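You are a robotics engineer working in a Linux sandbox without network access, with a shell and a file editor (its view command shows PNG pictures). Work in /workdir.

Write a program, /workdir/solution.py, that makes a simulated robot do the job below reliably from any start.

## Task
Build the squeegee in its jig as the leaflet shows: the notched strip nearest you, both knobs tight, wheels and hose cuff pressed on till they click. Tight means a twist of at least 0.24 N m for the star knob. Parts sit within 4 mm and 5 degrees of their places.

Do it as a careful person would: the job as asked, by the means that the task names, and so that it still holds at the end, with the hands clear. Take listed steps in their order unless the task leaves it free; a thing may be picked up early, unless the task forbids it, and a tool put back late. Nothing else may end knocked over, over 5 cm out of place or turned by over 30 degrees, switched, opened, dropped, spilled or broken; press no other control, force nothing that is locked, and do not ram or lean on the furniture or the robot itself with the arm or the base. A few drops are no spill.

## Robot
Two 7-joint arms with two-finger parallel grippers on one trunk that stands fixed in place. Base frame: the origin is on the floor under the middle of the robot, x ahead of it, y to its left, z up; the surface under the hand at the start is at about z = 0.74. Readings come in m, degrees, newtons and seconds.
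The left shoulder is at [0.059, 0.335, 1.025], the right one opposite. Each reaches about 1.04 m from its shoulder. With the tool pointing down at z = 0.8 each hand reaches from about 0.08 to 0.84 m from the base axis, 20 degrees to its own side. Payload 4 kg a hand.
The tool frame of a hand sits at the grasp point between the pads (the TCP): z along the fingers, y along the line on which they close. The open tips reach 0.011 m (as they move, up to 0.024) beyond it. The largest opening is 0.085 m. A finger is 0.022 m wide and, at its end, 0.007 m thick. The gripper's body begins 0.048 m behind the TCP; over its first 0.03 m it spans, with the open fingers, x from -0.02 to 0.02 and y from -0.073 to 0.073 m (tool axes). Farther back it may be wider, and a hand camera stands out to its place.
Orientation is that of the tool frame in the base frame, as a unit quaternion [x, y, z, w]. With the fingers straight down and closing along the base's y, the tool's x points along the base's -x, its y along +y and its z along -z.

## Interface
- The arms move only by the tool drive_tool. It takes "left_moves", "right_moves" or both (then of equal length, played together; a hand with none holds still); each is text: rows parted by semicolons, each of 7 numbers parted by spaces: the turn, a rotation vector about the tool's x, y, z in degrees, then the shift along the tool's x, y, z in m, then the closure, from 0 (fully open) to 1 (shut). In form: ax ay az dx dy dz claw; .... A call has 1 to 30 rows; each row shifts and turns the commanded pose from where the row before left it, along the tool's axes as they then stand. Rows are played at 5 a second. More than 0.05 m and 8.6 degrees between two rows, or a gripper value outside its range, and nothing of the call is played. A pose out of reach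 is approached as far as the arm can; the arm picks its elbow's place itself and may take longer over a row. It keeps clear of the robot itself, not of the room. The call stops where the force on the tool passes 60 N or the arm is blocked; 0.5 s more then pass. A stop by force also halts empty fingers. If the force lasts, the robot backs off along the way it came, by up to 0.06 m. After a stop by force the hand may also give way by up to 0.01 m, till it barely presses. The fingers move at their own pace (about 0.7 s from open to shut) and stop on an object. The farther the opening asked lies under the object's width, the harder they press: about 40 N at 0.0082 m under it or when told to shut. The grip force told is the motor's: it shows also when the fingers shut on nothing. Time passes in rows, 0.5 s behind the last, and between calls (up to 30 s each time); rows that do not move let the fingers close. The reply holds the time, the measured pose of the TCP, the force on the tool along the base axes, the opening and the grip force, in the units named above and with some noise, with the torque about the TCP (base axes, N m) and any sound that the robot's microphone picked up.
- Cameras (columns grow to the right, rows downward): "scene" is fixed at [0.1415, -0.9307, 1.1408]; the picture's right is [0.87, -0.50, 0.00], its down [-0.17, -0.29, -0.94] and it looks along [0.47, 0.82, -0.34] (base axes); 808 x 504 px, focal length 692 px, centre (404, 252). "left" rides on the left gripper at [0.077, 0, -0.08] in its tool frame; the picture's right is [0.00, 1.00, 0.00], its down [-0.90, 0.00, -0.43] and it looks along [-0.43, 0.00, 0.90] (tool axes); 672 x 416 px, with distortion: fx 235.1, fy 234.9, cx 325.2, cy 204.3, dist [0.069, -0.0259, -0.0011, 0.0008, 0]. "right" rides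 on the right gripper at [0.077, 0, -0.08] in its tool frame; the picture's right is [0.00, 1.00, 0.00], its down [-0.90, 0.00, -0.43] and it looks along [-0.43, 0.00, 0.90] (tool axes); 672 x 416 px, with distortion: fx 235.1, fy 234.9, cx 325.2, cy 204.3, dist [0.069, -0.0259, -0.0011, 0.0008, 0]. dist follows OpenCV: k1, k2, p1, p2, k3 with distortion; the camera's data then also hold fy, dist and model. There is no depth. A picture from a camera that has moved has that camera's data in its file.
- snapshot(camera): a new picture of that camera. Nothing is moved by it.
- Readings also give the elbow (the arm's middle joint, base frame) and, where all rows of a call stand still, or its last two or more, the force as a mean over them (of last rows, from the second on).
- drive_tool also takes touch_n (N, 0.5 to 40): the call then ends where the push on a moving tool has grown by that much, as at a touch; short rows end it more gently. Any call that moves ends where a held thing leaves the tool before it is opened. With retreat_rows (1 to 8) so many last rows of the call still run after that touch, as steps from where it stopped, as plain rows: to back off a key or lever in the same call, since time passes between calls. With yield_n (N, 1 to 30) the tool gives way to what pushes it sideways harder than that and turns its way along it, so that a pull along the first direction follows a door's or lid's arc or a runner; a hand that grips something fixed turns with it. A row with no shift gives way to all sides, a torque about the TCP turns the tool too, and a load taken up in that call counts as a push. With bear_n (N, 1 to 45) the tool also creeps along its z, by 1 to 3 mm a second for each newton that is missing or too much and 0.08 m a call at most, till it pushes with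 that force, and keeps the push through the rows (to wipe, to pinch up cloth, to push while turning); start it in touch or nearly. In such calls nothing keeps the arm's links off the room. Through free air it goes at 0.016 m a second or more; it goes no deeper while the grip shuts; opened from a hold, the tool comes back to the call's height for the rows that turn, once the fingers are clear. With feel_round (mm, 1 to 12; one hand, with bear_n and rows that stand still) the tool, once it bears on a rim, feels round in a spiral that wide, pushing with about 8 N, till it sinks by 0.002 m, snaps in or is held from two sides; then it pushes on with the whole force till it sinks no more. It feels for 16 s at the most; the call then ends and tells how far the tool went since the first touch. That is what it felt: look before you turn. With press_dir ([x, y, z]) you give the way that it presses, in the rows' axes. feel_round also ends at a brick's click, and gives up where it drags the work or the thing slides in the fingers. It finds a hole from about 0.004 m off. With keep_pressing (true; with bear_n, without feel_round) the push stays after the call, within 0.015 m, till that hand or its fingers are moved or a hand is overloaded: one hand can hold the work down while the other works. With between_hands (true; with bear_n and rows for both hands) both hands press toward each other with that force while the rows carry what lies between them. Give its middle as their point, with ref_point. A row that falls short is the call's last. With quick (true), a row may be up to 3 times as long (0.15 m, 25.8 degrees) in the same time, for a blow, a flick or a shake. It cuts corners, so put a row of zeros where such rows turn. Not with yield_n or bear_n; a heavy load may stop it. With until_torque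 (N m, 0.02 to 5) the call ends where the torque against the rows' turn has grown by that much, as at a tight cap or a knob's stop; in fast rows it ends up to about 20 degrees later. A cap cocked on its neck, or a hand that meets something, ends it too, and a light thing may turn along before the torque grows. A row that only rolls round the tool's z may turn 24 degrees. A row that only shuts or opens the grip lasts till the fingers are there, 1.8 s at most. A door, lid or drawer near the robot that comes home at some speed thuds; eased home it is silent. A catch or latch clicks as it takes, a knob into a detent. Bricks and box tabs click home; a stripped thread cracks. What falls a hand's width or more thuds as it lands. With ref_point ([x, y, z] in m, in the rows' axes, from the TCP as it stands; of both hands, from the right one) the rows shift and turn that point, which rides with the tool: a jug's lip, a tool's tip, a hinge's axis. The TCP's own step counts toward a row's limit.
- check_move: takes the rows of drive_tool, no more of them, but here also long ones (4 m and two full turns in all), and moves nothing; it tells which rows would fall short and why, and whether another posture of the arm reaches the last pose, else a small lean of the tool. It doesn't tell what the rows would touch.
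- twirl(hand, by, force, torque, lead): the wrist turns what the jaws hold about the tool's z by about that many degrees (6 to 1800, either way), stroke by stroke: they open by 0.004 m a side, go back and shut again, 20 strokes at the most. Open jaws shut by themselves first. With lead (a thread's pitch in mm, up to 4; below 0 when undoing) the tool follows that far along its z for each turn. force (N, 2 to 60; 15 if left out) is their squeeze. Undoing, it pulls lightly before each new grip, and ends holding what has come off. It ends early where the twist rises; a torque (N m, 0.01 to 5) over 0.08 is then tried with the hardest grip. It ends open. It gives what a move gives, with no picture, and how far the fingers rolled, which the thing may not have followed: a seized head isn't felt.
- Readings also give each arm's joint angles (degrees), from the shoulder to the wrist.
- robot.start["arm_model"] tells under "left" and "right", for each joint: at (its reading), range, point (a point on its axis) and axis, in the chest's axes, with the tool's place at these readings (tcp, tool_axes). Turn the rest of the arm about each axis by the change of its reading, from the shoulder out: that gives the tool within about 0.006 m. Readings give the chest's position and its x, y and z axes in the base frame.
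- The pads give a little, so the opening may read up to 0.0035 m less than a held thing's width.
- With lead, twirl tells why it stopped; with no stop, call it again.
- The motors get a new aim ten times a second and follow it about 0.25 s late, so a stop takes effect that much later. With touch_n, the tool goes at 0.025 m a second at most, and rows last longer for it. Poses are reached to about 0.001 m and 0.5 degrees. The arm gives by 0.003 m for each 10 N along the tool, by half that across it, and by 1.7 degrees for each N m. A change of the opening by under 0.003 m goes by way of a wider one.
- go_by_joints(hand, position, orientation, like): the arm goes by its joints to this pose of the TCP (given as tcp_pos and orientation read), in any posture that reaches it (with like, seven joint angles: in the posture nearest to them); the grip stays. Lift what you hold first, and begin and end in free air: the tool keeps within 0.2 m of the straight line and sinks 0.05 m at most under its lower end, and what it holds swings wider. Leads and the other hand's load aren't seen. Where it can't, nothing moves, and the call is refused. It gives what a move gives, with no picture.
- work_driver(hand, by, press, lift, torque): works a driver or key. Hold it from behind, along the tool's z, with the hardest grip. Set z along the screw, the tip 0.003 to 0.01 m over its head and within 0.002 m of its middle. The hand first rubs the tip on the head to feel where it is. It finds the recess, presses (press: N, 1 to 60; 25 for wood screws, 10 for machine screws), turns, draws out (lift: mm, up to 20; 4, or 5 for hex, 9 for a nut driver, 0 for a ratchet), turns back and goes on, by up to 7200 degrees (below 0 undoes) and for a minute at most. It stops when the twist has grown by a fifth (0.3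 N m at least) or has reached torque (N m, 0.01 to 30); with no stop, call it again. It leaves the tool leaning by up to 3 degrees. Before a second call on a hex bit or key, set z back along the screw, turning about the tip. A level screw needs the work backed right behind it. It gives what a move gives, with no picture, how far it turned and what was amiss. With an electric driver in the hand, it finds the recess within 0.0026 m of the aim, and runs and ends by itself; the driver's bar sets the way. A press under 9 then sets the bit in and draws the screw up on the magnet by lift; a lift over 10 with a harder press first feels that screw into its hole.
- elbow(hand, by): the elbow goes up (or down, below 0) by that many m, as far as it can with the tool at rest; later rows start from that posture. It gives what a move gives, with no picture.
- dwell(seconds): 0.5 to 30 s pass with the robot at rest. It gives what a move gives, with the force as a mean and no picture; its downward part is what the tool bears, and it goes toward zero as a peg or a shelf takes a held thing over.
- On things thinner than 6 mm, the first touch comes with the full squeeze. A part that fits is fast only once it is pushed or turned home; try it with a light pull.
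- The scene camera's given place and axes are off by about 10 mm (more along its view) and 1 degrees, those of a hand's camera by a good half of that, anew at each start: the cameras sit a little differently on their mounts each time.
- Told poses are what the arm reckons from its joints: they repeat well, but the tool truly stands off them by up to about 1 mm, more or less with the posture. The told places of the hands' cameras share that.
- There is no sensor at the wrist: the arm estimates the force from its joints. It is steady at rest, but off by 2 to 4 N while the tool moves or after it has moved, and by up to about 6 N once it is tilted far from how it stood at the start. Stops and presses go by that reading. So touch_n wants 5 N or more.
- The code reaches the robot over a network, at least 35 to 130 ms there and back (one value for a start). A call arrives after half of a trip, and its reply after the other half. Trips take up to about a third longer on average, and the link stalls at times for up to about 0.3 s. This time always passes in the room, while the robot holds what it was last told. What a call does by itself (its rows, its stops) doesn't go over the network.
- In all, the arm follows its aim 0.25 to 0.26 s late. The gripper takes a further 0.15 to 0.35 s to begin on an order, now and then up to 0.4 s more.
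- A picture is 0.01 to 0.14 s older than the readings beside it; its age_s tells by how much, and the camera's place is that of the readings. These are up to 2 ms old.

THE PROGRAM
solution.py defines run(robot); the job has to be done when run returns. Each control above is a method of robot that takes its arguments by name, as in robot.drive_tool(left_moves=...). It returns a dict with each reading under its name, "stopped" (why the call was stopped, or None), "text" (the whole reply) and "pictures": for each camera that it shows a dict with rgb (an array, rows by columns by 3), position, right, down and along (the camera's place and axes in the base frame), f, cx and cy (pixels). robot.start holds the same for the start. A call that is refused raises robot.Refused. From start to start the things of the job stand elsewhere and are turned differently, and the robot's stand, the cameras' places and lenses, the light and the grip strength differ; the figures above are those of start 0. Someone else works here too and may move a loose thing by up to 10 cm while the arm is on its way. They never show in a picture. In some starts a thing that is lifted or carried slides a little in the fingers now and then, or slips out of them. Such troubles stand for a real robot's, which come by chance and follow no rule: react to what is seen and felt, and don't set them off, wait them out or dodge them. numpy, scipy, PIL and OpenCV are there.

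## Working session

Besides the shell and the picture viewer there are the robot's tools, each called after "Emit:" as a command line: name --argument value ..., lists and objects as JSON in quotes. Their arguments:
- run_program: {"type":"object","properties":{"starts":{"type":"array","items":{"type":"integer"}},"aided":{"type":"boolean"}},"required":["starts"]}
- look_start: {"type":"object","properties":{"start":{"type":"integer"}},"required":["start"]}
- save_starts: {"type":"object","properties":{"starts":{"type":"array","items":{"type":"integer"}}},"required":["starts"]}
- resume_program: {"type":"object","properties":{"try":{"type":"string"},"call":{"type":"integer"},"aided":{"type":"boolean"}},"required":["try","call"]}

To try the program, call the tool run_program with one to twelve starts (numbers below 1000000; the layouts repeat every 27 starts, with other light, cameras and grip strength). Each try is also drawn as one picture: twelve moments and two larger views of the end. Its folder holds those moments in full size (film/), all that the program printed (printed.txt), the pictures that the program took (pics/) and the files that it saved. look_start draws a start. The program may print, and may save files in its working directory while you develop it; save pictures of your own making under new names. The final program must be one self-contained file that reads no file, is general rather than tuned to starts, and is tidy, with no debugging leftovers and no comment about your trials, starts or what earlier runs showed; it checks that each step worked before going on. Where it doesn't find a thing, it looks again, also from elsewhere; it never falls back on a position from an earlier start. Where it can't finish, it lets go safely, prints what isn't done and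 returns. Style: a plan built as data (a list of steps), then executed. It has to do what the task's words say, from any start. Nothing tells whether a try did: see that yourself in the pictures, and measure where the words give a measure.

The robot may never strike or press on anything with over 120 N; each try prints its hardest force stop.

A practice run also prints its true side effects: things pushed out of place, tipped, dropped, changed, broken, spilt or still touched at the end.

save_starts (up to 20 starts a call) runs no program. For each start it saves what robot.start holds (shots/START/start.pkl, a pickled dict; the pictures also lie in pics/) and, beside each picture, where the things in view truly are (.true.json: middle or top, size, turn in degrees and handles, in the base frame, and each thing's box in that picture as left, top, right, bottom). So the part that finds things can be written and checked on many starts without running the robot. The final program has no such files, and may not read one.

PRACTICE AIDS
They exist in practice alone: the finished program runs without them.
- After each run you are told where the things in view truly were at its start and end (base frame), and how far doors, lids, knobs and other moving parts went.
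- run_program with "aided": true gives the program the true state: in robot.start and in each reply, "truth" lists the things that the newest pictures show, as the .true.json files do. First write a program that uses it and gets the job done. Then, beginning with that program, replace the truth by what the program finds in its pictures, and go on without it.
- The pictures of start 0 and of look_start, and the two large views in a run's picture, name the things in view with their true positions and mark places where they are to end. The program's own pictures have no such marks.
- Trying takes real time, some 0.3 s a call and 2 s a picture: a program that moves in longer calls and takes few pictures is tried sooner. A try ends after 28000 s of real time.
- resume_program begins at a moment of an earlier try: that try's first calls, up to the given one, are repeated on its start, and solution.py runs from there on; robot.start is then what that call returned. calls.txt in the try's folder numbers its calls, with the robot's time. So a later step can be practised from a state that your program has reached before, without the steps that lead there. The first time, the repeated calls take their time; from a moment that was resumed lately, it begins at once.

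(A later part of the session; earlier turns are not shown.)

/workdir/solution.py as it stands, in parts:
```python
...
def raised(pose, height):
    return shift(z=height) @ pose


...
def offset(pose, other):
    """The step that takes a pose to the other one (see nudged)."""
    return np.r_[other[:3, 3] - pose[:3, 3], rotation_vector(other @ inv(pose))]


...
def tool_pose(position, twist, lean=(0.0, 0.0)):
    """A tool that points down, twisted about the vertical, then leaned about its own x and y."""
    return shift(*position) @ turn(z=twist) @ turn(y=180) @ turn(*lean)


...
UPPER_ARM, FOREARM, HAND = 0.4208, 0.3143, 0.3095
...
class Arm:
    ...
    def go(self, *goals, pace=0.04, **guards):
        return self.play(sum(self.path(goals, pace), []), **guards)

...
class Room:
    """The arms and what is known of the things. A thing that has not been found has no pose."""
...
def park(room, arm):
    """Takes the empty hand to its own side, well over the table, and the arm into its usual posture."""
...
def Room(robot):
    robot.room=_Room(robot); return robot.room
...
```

```bash
cd /workdir; cat src/60_handling.py src/70_job.py
```

```text
# ---------------------------------------------------------------- picking up and setting down

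APPROACH = 0.06
DETOUR = 6


def onward_strain(arm, grips, goals):
    """For each grip, the least strain with which the arm brings the part to one of the goals."""
    tools = np.array(goals)[:, None] @ np.array([grip.pose for grip in grips])
    return np.where([grip.final for grip in grips], arm.strain(tools, raised(tools, 0.06)).min(0), np.inf)


def choose_grip(room, part, goals, movable):
    """The best way to take the part: arm, grip, opening, and which of the movable things have to go first."""
    grips = GRIPS[part.shape]
    takes = part.pose @ np.array([grip.pose for grip in grips])
    from_above = (takes[:, 2, 2] < -0.6) & (abs(takes[:, 2, 1]) < 0.4)
    costs = np.array([arm.strain(takes, takes @ shift(z=-APPROACH), raised(takes, 0.06))
                      + np.minimum(onward_strain(arm, grips, goals), DETOUR) for arm in room.arms])
    costs = np.where(from_above, costs + [grip.cost for grip in grips] + room.doubts(costs.shape), np.inf)
    best, choice = np.inf, None
    for side, i in zip(*np.unravel_index(np.argsort(costs, None), costs.shape)):
        if costs[side, i] >= best:
            break
        if clashes(carry(takes[i], gripper(grips[i].width).skin), [TABLE_TOP], 0.5 * MM):
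            continue
        way_in = np.array([takes[i] @ shift(z=-back) for back in spaced(0, APPROACH, 0.012)])
        for gap, margin, risk in ((6, 6, 0), (5, 2.5, 0.5), (3, 1.2, 2)):
            opening = grips[i].width + 2 * gap * MM
            blockers = clashes(carry(way_in, gripper(opening).skin), set(room.scene) - {part}, margin * MM)
            cost = costs[side, i] + risk + DETOUR * len(blockers)
            if cost < best and set(blockers) <= set(movable):
                best, choice = cost, (room.arms[side], grips[i], opening, blockers)
    if choice is None:
        raise Trouble(f"there is no way to grip the {part.name}")
    return choice


def close_on(room, arm, part, grip, freedom, views=()):
    """From just before the part: checks where it is, goes in and shuts the fingers on it."""
    view, before, expected = snapshot(room, arm), arm.aim, part.pose
    if fit([view, *views], {part: freedom}, room.scene, exact=view)[part] < AGREED:
        part.pose = expected
        raise Trouble(f"the {part.name} is not where it was")
    goal = part.pose @ grip.pose
    arm.settle(goal @ shift(z=-0.035))
    arm.go(goal, pace=0.004, touch_n=9)
    if norm(arm.pose[:3, 3] - goal[:3, 3]) < 2.5 * MM:
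        opening = arm.opening
        arm.set_fingers(SHUT)
        if abs(arm.width - grip.width) < 3 * MM:
            return arm.hold(part, grip)
        arm.set_fingers(opening)
    arm.go(before, pace=0.01)
    raise Trouble(f"the fingers did not get round the {part.name}")


def take(room, part, goals, movable):
    """Grips the part, if possible so that it can be brought to one of the goals. Gives the arm."""
    locate(room, part)
    arm, grip, opening, blockers = choose_grip(room, part, goals, movable)
    if blockers:
        for blocker in blockers:
            put_aside(room, blocker)
        return take(room, part, goals, [])
    park(room, room.other(arm))
    arm.opening = opening
    travel(room, arm, [part.pose @ grip.pose @ shift(z=-APPROACH)])
    close_on(room, arm, part, grip, slack((2, 2, 0.7), (0.5, 0.5, 2)))
    return arm


def free_spots(room, arm, goals):
    """Tool poses that set the held part on bare table, the nearest first; from there it has to get on to a goal."""
    part = arm.held
    rest = next(pose for pose in RESTS.get(part.shape, UPRIGHT) if (pose @ arm.grip.pose)[2, 2] < -0.6)
    places = grid(spaced(0.3, 0.75, 0.025), spaced(-0.6, 0.6, 0.025), [TABLE])
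    places = places[room.chart.at(0, "bare", places) > 0.5]
    spots = np.array([turn(z=twist) @ rest for twist in range(0, 360, 20)])
    spots = np.concatenate([shift(*place) @ spots for place in places])
    tools = spots @ inv(arm.in_hand)
    costs = (arm.strain(tools, raised(tools, 0.08)) + 4 * norm(spots[:, :3, 3] - part.pose[:3, 3], axis=1)
             + angle_between(spots[:, :3, 0], part.pose[:3, 0]) / 180 + room.doubts(len(spots)))
    if goals is not None and rest[2, 2] > 0.9:
        grips = [grip for grip in GRIPS[part.shape] if grip.final and grip.cost == 0]
        costs += np.min([helper.strain(spots @ grip.pose, raised(spots @ grip.pose, 0.1)) + strain for helper in room.arms
                         for grip, strain in zip(grips, onward_strain(helper, grips, goals))], 0)
    others = [thing for thing in room.scene if thing is not part]
    rim = part.shape.skin[::len(part.shape.skin) // 60]
    for i in np.argsort(costs)[:np.isfinite(costs).sum()]:
        body, bulk = carry(spots[i], rim), arm.bulk(tools[i:i + 1])
        if (room.chart.at(0, "bare", body[:, None] + ring(30)[::4]).mean() > 0.9 and not clashes(body, others, 0.035)
                and not clashes(bulk, others, 0.012) and not clashes(bulk, [TABLE_TOP], -4 * MM)
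                and room.berth(bulk) > 0.06):
            yield tools[i]


def set_down(room, arm, goals=None):
    """Sets the held part down on a free spot."""
    over = travel(room, arm, (raised(tool, 0.05) for tool in free_spots(room, arm, goals)))
    arm.go(raised(over, -0.03), pace=0.005, touch_n=7)
    arm.go(raised(over, -0.0515), pace=0.002, touch_n=7, pressing=True)
    if over[2, 3] - arm.pose[2, 3] < 0.042:
        raise Trouble(f"something is in the way under the {arm.held.name}")
    arm.let_go()


def put_aside(room, part):
    set_down(room, take(room, part, [part.pose], []))


def hand_over(room, giver, goals):
    """Has the other hand take a strip that was picked up lying, by its bead. Gives that arm."""
    part, taker = giver.held, room.other(giver)
    grips = [grip for grip in GRIPS[part.shape] if grip.final]
    meetings = np.array([shift(x, y, 0.92) @ turn(z=twist) @ turn(x=tilt) for x, y, twist, tilt in product(
        (0.45, 0.53, 0.6), (-0.1, 0, 0.1), range(0, 360, 15), (-55, -45, -35, 35, 45, 55))])
    gives, takes = meetings @ inv(giver.in_hand), meetings[:, None] @ np.array([grip.pose for grip in grips])
    costs = (giver.strain(gives, gives @ shift(z=-APPROACH))[:, None] + taker.strain(takes, takes @ shift(z=-APPROACH))
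             + np.minimum(onward_strain(taker, grips, goals), DETOUR) + [grip.cost for grip in grips]
             + 10 * (gives[:, None, 2, 2] - takes[..., 2, 2]) ** 2 + room.doubts(takes.shape[:2]))
    giver_hand = Thing("hand", gripper(WIDEST), inv(giver.in_hand))
    costs[:, [bool(clashes(carry(grip.pose, gripper(0.025).skin), [giver_hand], 0.02)) for grip in grips]] = np.inf
    for m, g in zip(*np.unravel_index(np.argsort(costs, None)[:np.isfinite(costs).sum()], costs.shape)):
        bulk = np.vstack([giver.bulk(gives[m:m + 1])[0], carry(takes[m, g], gripper(0.025).skin)])
        if not clashes(bulk, room.around(part), 0.03) and room.berth(bulk) > 0.06 and route(room, giver, gives[m]):
            break
    else:
        raise Trouble(f"the hands find no place to pass the {part.name}")
    travel(room, giver, [gives[m]])
    side_views = look(room, taker, outline(part))
    measure_held(room, giver, side_views, slack((5, 3, 1), (4, 1, 5)))
    taker.opening = grips[g].width + 16 * MM
    travel(room, taker, [part.pose @ grips[g].pose @ shift(z=-APPROACH)])
    close_on(room, taker, part, grips[g], slack((2, 2, 1), (2, 1, 2)), side_views)
    giver.let_go()
    park(room, giver)
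    return taker


def measure_held(room, arm, views, freedom, others=()):
    """Measures how the part sits in the fingers, in these views and the hand's own, along with the other things."""
    part, views, expected = arm.held, [snapshot(room, arm), *views], arm.held.pose
    for swing in (0, 4, -4, 9, -9, 15, -15):
        part.pose = arm.pose @ shift(z=0.02) @ turn(y=swing) @ shift(z=-0.02) @ arm.in_hand
        if fit(views, {part: freedom, **dict(others)}, room.scene, (12, 8, 5, 3, 1.5, 1))[part] > AGREED:
            arm.in_hand = inv(arm.pose) @ part.pose
            return
    part.pose = expected
    raise Trouble(f"the {part.name} has shifted in the fingers")


def fetch(room, part, goals):
    """Gets the part into a hand that can bring it to one of the goals, by way of the table if need be."""
    for _ in range(4):
        arm = take(room, part, goals, [other for other in room.loose if other is not part])
        if part.shape in STRIPS and abs(part.pose[2, 2]) < 0.7:
            arm = hand_over(room, arm, goals)
        if np.isfinite(onward_strain(arm, [arm.grip], goals)[0]):
            return arm
        set_down(room, arm, goals)
    raise Trouble(f"no hand can bring the {part.name} to its place")


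# ---------------------------------------------------------------- putting parts in their places

# A part, what it goes on, its pose there, from what height over that it is lowered, and what joins the two.
Joint = namedtuple("Joint", "part base seat height join")

ROOM_FOR_THE_WORK = Shape(Box(both(207), both(32), (0, 28)), Box(both(207), both(48), (28, 120)), bent=True)
PROBES = [np.eye(4), np.eye(4), *(shift(0, MM * s) for s in ENDS), *(shift(1.2 * MM * s) for s in ENDS),
          *(turn(z=0.4 * s) for s in ENDS)]


def clear_jig(room, spared):
    """Puts aside the loose parts that lie where the squeegee is to be built, but for the spared one."""
    work = Thing("work", ROOM_FOR_THE_WORK, room.things["jig"].pose)
    for part in sorted(set(room.loose) & set(room.scene) - {spared}, key=lambda part: -part.middle[2]):
        if clashes(carry(part.pose, part.shape.skin), [work], 0):
            put_aside(room, part)


def lower(arm, tool, force):
    """Goes down to the tool pose or till the part bears. Gives the height that is left."""
    arm.go(raised(tool, -1.5 * MM), pace=0.002, touch_n=force, pressing=True)
    return arm.pose[2, 3] - tool[2, 3]


def lay(room, arm, tool):
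    """Lowers the part straight into its place."""
    return lower(arm, tool, 9) < 2.5 * MM


# How a strip goes in: the depth of its leading end, how far that keeps from the slot's end and how far it is
# swung aside, in mm, and the strip's slant.
DIPS = [(-4, 3, 0, 4), (-1, 3, 2.5, 4), (1.5, 3, -2.5, 4), (4, 3, 2.5, 4), (6, 3, -2, 4), (8, 2, 1.5, 4),
        (10, 0, -1.2, 4), *((depth, 0, 1.2 * (-1) ** (depth // 2), 4) for depth in range(12, 28, 2)), (27, 0, 0, 0)]


def slot(room, arm, tool):
    """Dips one end of a strip into its slot and sinks the rest in after it, swaying it so that it finds the way."""
    end = np.sign((room.other(arm).shoulder - arm.shoulder) @ arm.held.pose[:3, 0])
    strips = [on_arc(-inset * end, aside, 35 - depth) @ shift(0.15 * end) @ turn(y=slant * end) @ shift(-0.15 * end)
              for depth, inset, aside, slant in DIPS]
    first, *steps = [tool @ arm.in_hand @ strip @ inv(arm.in_hand) for strip in strips]
    arm.settle(first)
    return not arm.go(*steps, pace=0.002, touch_n=12, pressing=True) and lay(room, arm, tool)


def click(room, arm, tool):
    """Presses the part on till it clicks."""
    for force in (10, 18):
        left = lower(arm, tool, force)
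        if "snap" in arm.reply["text"] or "click" in arm.reply["text"]:
            lower(arm, tool, 9)
            return True
        if left > 6 * MM:
            break
    return False


def screw(room, arm, tool):
    """Sets the knob on its stud and turns it tight."""
    started = raised(tool, 6 * MM)
    if arm.pose[2, 3] > started[2, 3] + 2 * MM and lower(arm, started, 7) > 1.6 * MM:
        arm.play([arm.aim] * 3, bear_n=8, feel_round=3)
    if arm.pose[2, 3] > started[2, 3] + 1.8 * MM:
        return False
    park(room, room.other(arm))
    knob, arm.held = arm.held, None
    for _ in range(6):
        arm.read(room.robot.twirl(hand=arm.name, by=1800, force=15, torque=0.4, lead=1.0))
        arm.aim, arm.opening = arm.pose, arm.width
        if "rose to the torque asked for" in arm.reply["text"]:
            knob.pose = tool @ arm.in_hand
            return True
    arm.let_go()
    raise Trouble(f"the {knob.name} does not get tight")


def choose_seat(room, arm, base, seats):
    """Of the held part's poses on its base, the one that the hand reaches best and has room at."""
    tools = base.pose @ np.array(seats) @ inv(arm.in_hand)
    costs = arm.strain(tools, raised(tools, 0.06)) + angle_between(tools[:, :3, 0], arm.pose[:3, 0]) / 400
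    fingers = gripper(arm.grip.width + 10 * MM).skin
    others = [thing for thing in room.scene if thing is not arm.held]
    for margin in (5, 3, 1):
        for i in np.argsort(costs)[:np.isfinite(costs).sum()]:
            if not clashes(carry(raised(tools[i], 3 * MM), fingers), others, margin * MM):
                return seats[i]
    raise Trouble(f"the hand has no room to put the {arm.held.name} in")


def line_up(room, arm, base, seat, side_views):
    """Measures the held part and the work, which has some play in the jig. Gives the tool pose that seats the part."""
    part, slacks = arm.held, {room.things["jig"]: FIXED}
    freedom = slack((2, 2, 2), (3, 3, 1)) if part.shape in ROUND else slack((4, 1, 3), (1, 4, 0.6))
    tops = {top: top.pose for top in [thing for thing in room.built if thing.shape in (FRAME, COVER)][-1:]}
    measure_held(room, arm, side_views, freedom, {**slacks, **dict.fromkeys(tops, slack((1, 1, 0), (0, 0, 0.3)))})
    for (top, before), below in product(tops.items(), set(room.built) - set(tops)):
        below.pose = top.pose @ inv(before) @ below.pose
    if part.shape not in ROUND:
        return base.pose @ seat @ inv(arm.in_hand)
    if angle_between(part.pose[:3, 2], UP) > 6:
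        return base.pose @ seat @ inv(arm.in_hand)
    return shift(*carry(base.pose @ seat, 8 * MM * UP) - carry(part.pose, 8 * MM * UP)) @ arm.pose


def bring_in(room, arm, joint, seat):
    """Carries the held part over its seat and joins it there, while the other hand looks on."""
    part, base, helper = arm.held, room.things[joint.base], room.other(arm)
    travel(room, arm, [raised(base.pose @ seat @ inv(arm.in_hand), joint.height * MM + 0.015)])
    nearby = carry(base.pose, base.shape.edges[0])
    nearby = nearby[norm(nearby - part.middle, axis=1) < norm(np.ptp(part.shape.bounds, axis=0)) / 2 + 0.06]
    points = np.vstack([outline(part), nearby[::len(nearby) // 15 + 1]])
    side_views = look(room, helper, points, earlier=[snapshot(room, arm)])
    for probe in PROBES:
        tool = line_up(room, arm, base, seat @ probe, side_views)
        arm.settle(raised(tool, joint.height * MM))
        if joint.join(room, arm, tool):
            return
        arm.reach(raised(arm.aim, tool[2, 3] + joint.height * MM + 0.01 - arm.aim[2, 3]), pace=0.005)
        side_views = [snapshot(room, helper)]
    raise Trouble(f"the {part.name} does not go in")


def misfit(part, seat):
    """How far the worst point of the part lies from where it would in this seat: sideways, and in height."""
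    points = np.outer([0, 0.02], UP) if part.shape in ROUND else part.shape.skin
    miss = carry(part.pose, points) - carry(seat, points)
    return norm(miss[:, :2], axis=1).max(), abs(miss[:, 2]).max()


def sits(part, seat, height=3 * MM):
    return part.pose is not None and np.less(misfit(part, seat), (5 * MM, height)).all()


def put_in(room, joint):
    """Fetches a part and joins it to its base. One that is on its pin already is not lifted if it can be helped."""
    part, base = room.things[joint.part], room.things[joint.base]
    seats = [joint.seat @ turn(z=twist) for twist in range(0, 360, 18 if part.shape in ROUND else 360)]
    clear_jig(room, part)
    arm, seat = fetch(room, part, base.pose @ np.array(seats)), base.pose @ joint.seat
    on_its_pin = part.shape in ROUND and sits(part, seat, 10 * MM)
    if not (on_its_pin and joint.join(room, arm, raised(arm.pose, seat[2, 3] - part.pose[2, 3]))):
        bring_in(room, arm, joint, choose_seat(room, arm, base, seats))
    arm.let_go()


def install(room, joint):
    """Puts a part in its place and checks that it sits there. What has been fastened is only checked again."""
    part, base = room.things[joint.part], room.things[joint.base]
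    if part in room.loose and (part.shape in ROUND or not sits(part, base.pose @ joint.seat)):
        put_in(room, joint)
        room.built += [part] * (part.shape in ROUND)
    freedom, seat = slack(3, (3, 3, 30) if part.shape in ROUND else (3, 2, 2)), base.pose @ joint.seat
    seen = best_fit(inspect(room, part), part, [(part.pose, freedom)], room.scene, [room.things["jig"]])
    if not (seen and sits(part, seat)):
        raise Trouble(f"the {part.name} does not sit in its place")
    off = inv(seat) @ part.pose
    part.pose = seat @ shift(*off[:2, 3]) @ turn(z=bearing(off[:3, 0]))
    room.built += [part] * (part in room.loose)


def withdraw(room):
    """Sets down what is still held and takes both hands clear of the table."""
    for arm in sorted(room.arms, key=lambda arm: arm.held is not None):
        if arm.held:
            try:
                set_down(room, arm)
            except Trouble:
                if arm.held and room.setbacks < 3:
                    raise
        if arm.held:
            arm.go(raised(arm.aim, TABLE - arm.aim[2, 3]), pace=0.004, touch_n=7, pressing=True)
            arm.let_go()
        park(room, arm)


# ---------------------------------------------------------------- the job

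THINGS = {"jig": JIG, "leaflet": LEAFLET, "rack": RACK, "frame": FRAME, "cover": COVER,
          "notched strip": NOTCHED, "plain strip": PLAIN, "cuff": CUFF,
          "first knob": KNOB, "second knob": KNOB, "first wheel": WHEEL, "second wheel": WHEEL}

PLAN = [
    ("find the jig and the parts", survey),
    ("lay the frame into the jig", install, Joint("frame", "jig", shift(z=32 * MM), 12, lay)),
    ("put the notched strip into the near slot", install,
     Joint("notched strip", "frame", shift(0, -SLOT * MM, -23 * MM), 45, slot)),
    ("put the plain strip into the far slot", install,
     Joint("plain strip", "frame", shift(0, SLOT * MM, -23 * MM), 45, slot)),
    ("lay the cover on", install, Joint("cover", "frame", shift(z=12 * MM), 30, lay)),
    ("screw the first knob tight", install, Joint("first knob", "frame", on_arc(STUD, 0, 27), 14, screw)),
    ("screw the second knob tight", install, Joint("second knob", "frame", on_arc(-STUD, 0, 27), 14, screw)),
    ("press the first wheel on", install, Joint("first wheel", "frame", on_arc(PIN, 0, 13), 25, click)),
    ("press the second wheel on", install, Joint("second wheel", "frame", on_arc(-PIN, 0, 13), 25, click)),
    ("press the hose cuff on", install, Joint("cuff", "cover", shift(z=15 * MM), 21, click)),
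    ("take the hands clear", withdraw),
]
TRIES = 8


def carry_out(room, words, action, *arguments):
    """Does one step. If it goes wrong, frees the hands, looks over the table and tries again. Tells if it worked."""
    for room.setbacks in range(TRIES):
        try:
            if room.setbacks and action is install:
                withdraw(room)
                take_stock(room, scan(room))
            action(room, *arguments)
            return True
        except (Trouble, room.robot.Refused) as trouble:
            print(f"Trying to {words}: {trouble}.")
    return False


def run(robot):
    room = Room(robot)
    for done, step in enumerate(PLAN):
        if not carry_out(room, *step):
            carry_out(room, *PLAN[-1])
            print("Not done: " + "; ".join(words for words, *_ in PLAN[done:-1]) + ".")
            return
    print("The squeegee is built.")
```

```bash
cd /workdir; cat dev/hook.py; echo ------; cat dev/fake.py; echo -----; cat dev/why.py; cat dev/lg.sh; cat dev/sub.py
```

```text
# ---- dev hooks
import pickle, time, traceback, functools
np.set_printoptions(precision=2, suppress=True, linewidth=190)
_K = np.array([1e3]*3+[1]*3); _depth=[0]; _spy=[None]; _log=open('log.txt','w')
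def _p(*a):
    print('  '*_depth[0], *a, file=_log); _log.flush()
class Spy:
    def __init__(s, robot):
        s.r = robot; s.start = robot.start; s.n = 0; s.last = robot.start; s.Refused = robot.Refused; s.calls = 0; s.tag = ''; s.now=[]; s.room=None
        pickle.dump(robot.start, open('start.pkl', 'wb'))
    def __getattr__(s, k):
        f = getattr(s.r, k)
        def g(**a):
            r = f(**a); s.calls += 1
            if k == 'snapshot':
                s.n += 1; s.now = r.get('truth') or []; R=s.room
                pickle.dump(dict(r, last={k: v for k, v in s.last.items() if k != 'pictures'}, tag=s.tag, poses={n:t.pose for n,t in R.things.items()},
                    cams={x.name:(x.camera.mount,x.camera.gain) for x in R.arms}), open('snap_%03d.pkl' % s.n, 'wb'))
                _p('snap',s.n,a['camera'],'call',s.calls)
            elif k != 'check_move':
                s.last = r; h='left' if 'left_moves' in a or a.get('hand')=='left' else 'right'
                ex = [l[:110] for l in r['text'].split('\n') if not l.startswith(('left_', 'right_', 'chest', 't:', 'left joints', 'right joints'))]
                if ex or r['stopped'] or s.tag in ('lay','slot','click','screw','lower'): _p('[%d %s %s t=%s]' % (s.calls, k, h, r['t']), np.array(r[h+'_tcp_pos'])*1e3, 'F',r[h+'_contact_force'],'w',r[h+'_gripper_width'], ex)
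            return r
        return g
def _name(x): return x.name if isinstance(x,(Thing,Arm)) else x.part if isinstance(x,Joint) else None
def _trace(name):
    f=globals()[name]
    @functools.wraps(f)
    def g(*a,**k):
        _p(name,*[n for n in map(_name,a) if n],'(t=%s cpu=%d)'%(_spy[0].last['t'],time.process_time())); _depth[0]+=1; old=_spy[0].tag; _spy[0].tag=name
        try:
            r=f(*a,**k)
            if name=='choose_grip': _p('->',r[0].name,tool_coordinates(a[1].pose@r[1].pose)*_K,'cost %.1f'%r[1].cost,r[1].final,'open %.3f'%r[2],[b.name for b in r[3]])
            elif name=='line_up': _p('-> in hand',offset(np.eye(4),a[1].grip.pose@a[1].in_hand)*_K,'move',offset(a[1].pose,r)*_K)
            elif name=='lower': _p('-> left %.1f'%(r*1e3))
            elif isinstance(r,(bool,np.bool_)): _p('->',r)
            return r
        except Trouble as e: _p('TROUBLE',e); raise
        finally: _depth[0]-=1; _spy[0].tag=old
    globals()[name]=g; return f,g
_map=dict(_trace(n) for n in 'survey scan calibrate search locate choose_grip close_on pick_up set_down put_aside hand_over clear_jig lower lay slot click screw line_up check_seated install withdraw'.split() if n in globals())
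PLAN=[(s[0],_map.get(s[1],s[1]),*[j._replace(join=_map.get(j.join,j.join)) for j in s[2:]]) for s in PLAN]
_fit=fit
def fit(views,slacks,*a,**k):
    was={t:t.pose for t in slacks}; r=_fit(views,slacks,*a,**k)
    for t in slacks:
        key=t.name.replace('first ','').replace('second ','').replace(' strip',' rubber'); tt=[y for y in _spy[0].now if key in y['name'] and 'carton' not in y['name']]
        e=min((t.middle-y['centre'] for y in tt),key=norm)*1e3 if tt else ''
        _p('fit',t.name,'%.2f'%r[t],'moved',offset(np.eye(4),inv(was[t])@t.pose)*_K,'at',t.middle*1e3,'err',e)
    return r
_misfit=misfit
def misfit(part,seat):
    r=_misfit(part,seat); _p('misfit %.1f'%(r*1e3),offset(np.eye(4),inv(seat)@part.pose)*_K); return r
_Room=Room
def Room(robot):
    robot.room=_Room(robot); return robot.room
_run=run
def run(robot):
    _spy[0]=Spy(robot)
    try: _run(_spy[0])
    except Exception: traceback.print_exc(file=_log); print(traceback.format_exc())
    R=_spy[0].room
    pickle.dump(dict(poses={n:t.pose for n,t in R.things.items()},bare=R.chart and R.chart.layer(0)['bare']),open('end.pkl','wb'))
    print('calls',_spy[0].calls,'pictures',_spy[0].n,'t',_spy[0].last['t'],'cpu',round(time.process_time()))
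------
# kinematic stand-in for the robot: tests the planning only
import sys,pickle,glob,time,inspect as insp,traceback
exec(''.join(open(f).read() for f in sorted(glob.glob('/workdir/src/*.py'))))
np.set_printoptions(precision=0,suppress=True,linewidth=170); K=np.array([1e3]*3+[1]*3)
L=pickle.load(open('/workdir/dev/layouts.pkl','rb')); LOG=[]; VERB=len(sys.argv)==2
class Robot:
    Refused=type('R',(Exception,),{})
    def __init__(s,k):
        s.start=pickle.load(open(f'/workdir/shots/{k}/start.pkl','rb')); s.r=dict(s.start,stopped=None,text='snap'); s.t=0; s.room=None
    def put(s,h,T):
        a=s.room.arms[h=='right']; r=s.r=dict(s.r); r[h+'_tcp_pos']=T[:3,3]; r[h+'_orientation']=Rotation.from_matrix(T[:3,:3]).as_quat()
        roll,head,_=a.posture(T); r[h+'_joint angles']=PARKED_JOINTS[:6]+[-a.side*roll]
        r[h+'_elbow']=T[:3,3]-HAND*T[:3,2]-.3*np.array([np.cos(np.radians(head)),np.sin(np.radians(head)),0]); return r
    def drive_tool(s,**k):
        h='left' if 'left_moves' in k else 'right'; T=s.room.arms[h=='right'].pose
        for row in k[h+'_moves'].split(';'):
            n=[float(x) for x in row.split()]; assert norm(n[:3])<8.6 and norm(n[3:6])<.05,n; T=T@shift(*n[3:6])@turn(*n[:3]); s.t+=.2
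        s.t+=.7; r=s.put(h,T); w=WIDEST*(1-n[6])
        if n[6]==1: w=next((f.frame.f_locals['grip'].width for f in insp.stack(0) if f.function=='close_on'),r[h+'_gripper_width'])
        r[h+'_gripper_width']=w; return r
    def go_by_joints(s,hand,position,orientation,like):
        T=shift(*position); T[:3,:3]=Rotation.from_quat(orientation).as_matrix(); LOG.append('JOINTS'); return s.put(hand,T)
    def twirl(s,**k): return dict(s.r,text='rose to the torque asked for')
class V:
    def __init__(s,arm): s.pose=arm.pose@arm.camera.mount; s.error=0
def snapshot(room,arm): return V(arm)
def fit(views,slacks,*a,**k): return {t:1 for t in slacks}
def best_fit(*a,**k): return True
def take_stock(room,views): pass
def survey(room):
    E=L[room.k]; SH=dict(THINGS,leaflet=LEAFLET,rack=RACK)
    for n,p in E['poses'].items(): room.things[n].pose=p
    room.chart=Chart([]); room.chart.layers[0]={'bare':E['bare']}
    for a in room.arms: park(room,a)
def wrapf(name,note):
    f=globals()[name]
    def g(*a,**k):
        t=time.time(); r=f(*a,**k); x=note(r,*a); LOG.append(x+('(%ds)'%(time.time()-t) if time.time()-t>4 else '')); return r
    globals()[name]=g
short=lambda n:''.join(w[:2] for w in n.split())
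wrapf('choose_grip',lambda r,room,p,*a:'%s:%s%.1f%s%s'%(short(p.name),r[0].name[0].upper(),r[1].cost,'' if r[2]-r[1].width>.011 else '/tight%d'%round((r[2]-r[1].width)*500),[b.name for b in r[3]] or ''))
wrapf('set_down',lambda r,room,arm,*a:'DOWN%s'%(arm.pose[:2,3]*100))
wrapf('hand_over',lambda r,room,g,*a:'HAND%s g%.1f'%(tool_coordinates(r.pose)*K,r.grip.cost))
PLAN[0]=(PLAN[0][0],survey); _R=Room; TRIES=2
for k in [int(x) for x in sys.argv[1:]] or sorted(L):
    rb=Robot(k); LOG.clear(); t=time.time()
    def Room(robot): rb.room=_R(robot); rb.room.k=k; return rb.room
    _print=print; print=lambda *a: LOG.append('!! '+a[0][:90]) if 'built' not in a[0] else 0
    try: run(rb)
    except Exception: LOG.append(traceback.format_exc()[-600:])
    print=_print; print(k,'t=%d cpu=%d'%(rb.t,time.time()-t),' '.join(LOG),flush=True)
-----
# why.py LAYOUT : runs the kinematic stand-in up to the first failed route and tells what blocks it
import sys,re
src=open('/workdir/dev/fake.py').read(); head,tail=src.split('PLAN[0]=')
exec(head)
_route=route; N=[0]
def route(room,arm,goal):
    r=_route(room,arm,goal)
    if r is None and N[0]<1:
        N[0]+=1; P=_print
        P('FAIL',arm.name,arm.held and arm.held.name,'from',tool_coordinates(arm.aim)*K,'to',tool_coordinates(goal)*K,'roll',arm.posture(arm.aim)[0],arm.posture(goal)[0])
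        for level in np.arange(min(arm.aim[2,3],goal[2,3]),1.0,.025):
            up,over=(raised(p,max(level-p[2,3],0)) for p in (arm.aim,goal)); legs=arm.path([up,over,goal],.015)
            b=arm.bulk([up]+legs[1]); P(' %.3f'%level,'up %.1f over %.1f path %.1f'%(arm.strain(up),arm.strain(over),arm.strain(sum(legs,[])).max()),[t.name for t in clashes(b[:1],[PART_HEIGHT,*room.around(arm.held)],.015)],[t.name for t in clashes(b,[PART_HEIGHT,*room.around(arm.held)],.015)])
    return r
exec('PLAN[0]='+tail.replace('TRIES=2','TRIES=1'))
#!/bin/bash
# compact log: lg.sh run [from-pattern] [max lines]
f=$(ls -d /workdir/runs/$1*|head -1)/log.txt
sed -n "/${2:-survey}/,\$p" $f | grep -v -E "^ *(snap|fit jig|pick_up|locate|lower|choose_grip|scan|search)" | sed -E "s/stopped in row ([0-9]+) \((left|right) hand\): the force on the tool changed[^']*/touch row \1/; s/ +/ /g; s/drive_tool //; s/ cpu=[0-9]+//" | cut -c1-150 | head -${3:-80}
def sub(f,a,b,c=1):
    f='/workdir/src/'+f if '/' not in f else f
    s=open(f).read(); assert s.count(a)>=1,(f,a); open(f,'w').write(s.replace(a,b,c))
def between(f,a,z,b):
    f='/workdir/src/'+f if '/' not in f else f
    s=open(f).read(); i=s.index(a); j=s.index(z,i) if z else len(s); open(f,'w').write(s[:i]+b+s[j:])
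```

```bash
cd /workdir; for k in 6 11 25; do timeout 200 python3 dev/why.py $k 2>&1 | cut -c1-260; done
```

```text
FAIL left notched strip from [749. 186. 799. -90.  -1.   0.] to [640.  40. 869.  90.   0.   0.] roll 101.91994427655084 -63.100713769965715
 0.799 up 1.2 over 0.0 path 1.2 ['height of the loose parts', 'table'] ['height of the loose parts', 'table', 'jig', 'leaflet', 'frame']
 0.824 up 1.3 over 0.0 path 1.3 ['height of the loose parts'] ['height of the loose parts', 'leaflet', 'frame']
 0.849 up 1.5 over 0.0 path 1.5 ['height of the loose parts'] ['height of the loose parts', 'leaflet', 'frame']
 0.874 up inf over 0.0 path inf [] ['leaflet', 'frame']
 0.899 up inf over 0.3 path inf [] []
 0.924 up inf over 0.5 path inf [] []
 0.949 up inf over 0.8 path inf [] []
 0.974 up inf over 1.1 path inf [] []
 0.999 up inf over 1.4 path inf [] []
6 t=61 cpu=78 fr:L0.0 nost:L0.0 !! Trying to put the notched strip into the near slot: there is no free way for the left hand !! Trying to take the hands clear: there is no free way for the left hand. !! Not done: put the notched strip into the near slot; put 
FAIL left plain strip from [480. 355. 799.  83.   0.   0.] to [720. 120. 869.  93.  -0.  -0.] roll -99.81360042093243 -69.13509462635778
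 0.799 up 0.0 over 1.4 path 1.4 ['height of the loose parts', 'table'] ['height of the loose parts', 'table', 'jig', 'frame', 'notched strip']
 0.824 up 0.0 over 1.4 path 1.4 ['height of the loose parts'] ['height of the loose parts', 'frame', 'notched strip']
 0.849 up 0.0 over 1.4 path 1.4 ['height of the loose parts'] ['height of the loose parts', 'frame', 'notched strip']
 0.874 up 0.0 over 1.4 path 1.4 [] ['frame']
 0.899 up 0.0 over inf path inf [] []
 0.924 up 0.0 over inf path inf [] []
 0.949 up 0.1 over inf path inf [] []
 0.974 up 0.3 over inf path inf [] []
 0.999 up 0.4 over inf path inf [] []
11 t=247 cpu=25 plst:L0.0 DOWN[48. 33.] fr:L0.0 nost:L0.5/tight5 HAND[450.  58. 962. 180.  45.  -0.] g0.0(8s) DOWN[50. 10.] nost:L0.0 plst:L1.9 !! Trying to put the plain strip into the far slot: there is no free way for the left hand. DOWN[48. 35.] !! Not don
25 t=195 cpu=8 cu:L1.2 DOWN[74. 18.] nost:L0.0 DOWN[47.  5.] fr:R0.0 nost:R0.0 plst:L0.0 !! Trying to put the plain strip into the far slot: there is no free way for the left hand. DOWN[65. 40.] !! Not done: put the plain strip into the far slot; lay the cover
```

View /workdir/start0/pics/000_scene.png

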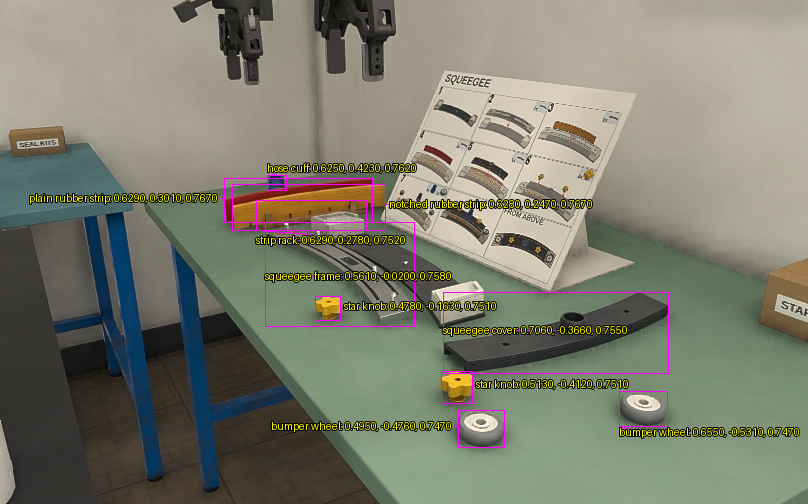

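```bash
cd /workdir; cat > /tmp/exp.py <<'EOF'

def run(robot):
    np.set_printoptions(precision=2, suppress=True, linewidth=190)
    K=np.array([1e3]*3+[1]*3)
    room=Room(robot); arm=room.arms[1]
    for a in room.arms: park(room,a)
    arm.go(tool_pose((0.62,-0.2,0.92),-90))
    z=0.92
    for span in (0.70,0.715,0.722,0.726,0.729,0.732,0.734,0.729,0.722):
        h=np.sqrt(span**2-(z+HAND-1.025)**2); p=arm.shoulder[:2]+h*np.array([np.cos(.3),np.sin(.3)])
        g=tool_pose((*p,z),-90); t=arm.reply['t']
        s=arm.go(g,pace=0.02); r=arm.reply
        print(span,'err',offset(g,arm.pose)*K,'F',r['right_contact_force'],'J',r['right_joint angles'],s,'dt %.1f'%(r['t']-t), [l[:100] for l in r['text'].split('\n') if not l.startswith(('left_', 'right_', 'chest', 't:'))])
        s=arm.go(raised(g,-0.02),pace=0.002,touch_n=7); r=arm.reply
        print('    down err',offset(raised(g,-0.02),arm.pose)*K,'F',r['right_contact_force'],s)
        arm.go(g,pace=0.01)
EOF
cat src/*.py /tmp/exp.py > solution.py
```

```text
(no output)
```

Emit:
run_program --starts '[25]' --aided true

```text
start 25: the program ran to its end; ended at 56 s after 30 calls; force stops 0; side effects: none; picture: runs/018_start25/film.png
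truly, at the start (base frame, m): squeegee frame middle [0.538, -0.052, 0.758], turned -91.0 degrees; notched rubber strip middle [0.619, 0.049, 0.761], turned -90.0 degrees; plain rubber strip middle [0.642, 0.315, 0.767], turned 3.0 degrees; squeegee cover middle [0.645, -0.329, 0.755], turned 172.0 degrees; star knob middle [0.862, -0.36, 0.751], turned -107.0 degrees; star knob middle [0.689, -0.441, 0.751], turned -18.0 degrees; bumper wheel middle [0.497, -0.486, 0.747], turned 71.0 degrees; bumper wheel middle [0.8, -0.128, 0.747], turned -104.0 degrees; hose cuff middle [0.743, 0.099, 0.762], turned 176.0 degrees; strip rack middle [0.643, 0.291, 0.752], turned 3.0 degrees
truly, at the end (base frame, m): squeegee frame middle [0.538, -0.052, 0.758], turned -91.0 degrees; notched rubber strip middle [0.619, 0.049, 0.761], turned -90.0 degrees; plain rubber strip middle [0.642, 0.315, 0.767], turned 3.0 degrees; squeegee cover middle [0.645, -0.329, 0.755], turned 172.0 degrees; star knob middle [0.862, -0.36, 0.751], turned -107.0 degrees; star knob middle [0.689, -0.441, 0.751], turned -18.0 degrees; bumper wheel middle [0.497, -0.486, 0.747], turned 71.0 degrees; bumper wheel middle [0.8, -0.128, 0.747], turned -104.0 degrees; hose cuff middle [0.743, 0.099, 0.762], turned 176.0 degrees; leaflet middle [0.976, -0.065, 0.873], turned -88.0 degrees; strip rack middle [0.643, 0.291, 0.752], turned 3.0 degrees
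0.7 err [ 0.44 -0.44  0.    0.    0.32 -0.  ] F [-3.0, -0.6, 0.2] J [8.4, 60.6, -32.3, 35.4, 27.7, 88.8, 63.5] None dt 1.9 ["right joints allow a turn about the tool's z of: [250.0, -120.0]"]
    down err [ 0.84 -1.24  1.1  -0.08 -0.24 -0.  ] F [-2.5, -0.7, 0.8] None
0.715 err [ 0.57  0.33 -0.3   0.08  0.08 -0.  ] F [-3.4, -0.4, 0.2] J [10.5, 63.8, -31.3, 27.3, 27.7, 92.5, 65.7] None dt 0.9 ["right joints allow a turn about the tool's z of: [250.0, -110.0]"]
    down err [ 0.27  0.13 -0.8   0.    0.16 -0.  ] F [-2.5, -0.8, 0.9] None
0.722 err [ 0.89 -1.03  0.8   0.08  0.08 -0.  ] F [-2.6, -0.4, -0.3] J [11.7, 65.7, -30.6, 22.1, 27.7, 94.9, 67.2] None dt 0.8 ["right joints allow a turn about the tool's z of: [250.0, -110.0]"]
    down err [-0.41  0.27 -0.8   0.    0.16 -0.  ] F [-1.7, 0.0, 0.6] None
0.726 err [ 0.21  0.74  0.    0.    0.16 -0.  ] F [-2.9, 0.0, -0.5] J [12.7, 67.1, -30.0, 18.9, 27.5, 96.4, 68.0] None dt 0.9 ["right joints allow a turn about the tool's z of: [250.0, -110.0]"]
    down err [ 0.41 -0.56  0.    0.    0.16 -0.  ] F [-2.0, -0.4, 1.3] None
0.729 err [ 0.12 -0.58  0.1   0.    0.16 -0.  ] F [-1.3, 0.5, 0.7] J [13.2, 68.0, -29.4, 16.3, 27.3, 97.7, 68.8] None dt 0.8 ["right joints allow a turn about the tool's z of: [240.0, -110.0]"]
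    down err [ 0.42 -1.08  0.6   0.    0.16 -0.  ] F [-1.5, -0.2, 1.0] None
0.732 err [ 0.44 -0.51  0.4   0.08  0.08 -0.  ] F [-2.7, 0.6, -0.5] J [14.1, 69.5, -28.8, 12.3, 27.2, 99.6, 69.9] None dt 0.9 ["right joints allow a turn about the tool's z of: [240.0, -100.0]"]
    down err [ 0.74 -0.11  0.    0.    0.16 -0.  ] F [-2.5, 0.1, 0.0] None
0.734 err [ 0.25  0.18 -0.2   0.08  0.08 -0.  ] F [-2.6, -1.3, -0.8] J [14.9, 70.8, -28.3, 9.2, 27.0, 101.1, 70.7] None dt 0.8 ["right joints allow a turn about the tool's z of: [240.0, -100.0]"]
    down err [-0.15 -0.72  0.7   0.    0.16 -0.  ] F [-1.3, -1.0, 1.6] None
0.729 err [ 0.22 -0.68  0.    0.    0.16 -0.  ] F [-1.3, -1.0, -0.1] J [13.4, 68.1, -28.4, 16.0, 26.4, 97.8, 69.0] None dt 0.8 ["right joints allow a turn about the tool's z of: [250.0, -110.0]"]
    down err [ 0.62  0.42  0.3   0.    0.16 -0.  ] F [-1.9, -0.1, 1.3] None
0.722 err [ 0.19 -0.43 -0.2   0.    0.16 -0.  ] F [-1.5, -1.1, -0.4] J [11.5, 65.8, -32.0, 22.6, 28.9, 94.7, 66.8] None dt 0.9 ["right joints allow a turn about the tool's z of: [250.0, -110.0]"]
    down err [-0.11 -0.43  0.7   0.    0.16 -0.  ] F [-1.4, -0.8, -0.1] None
```

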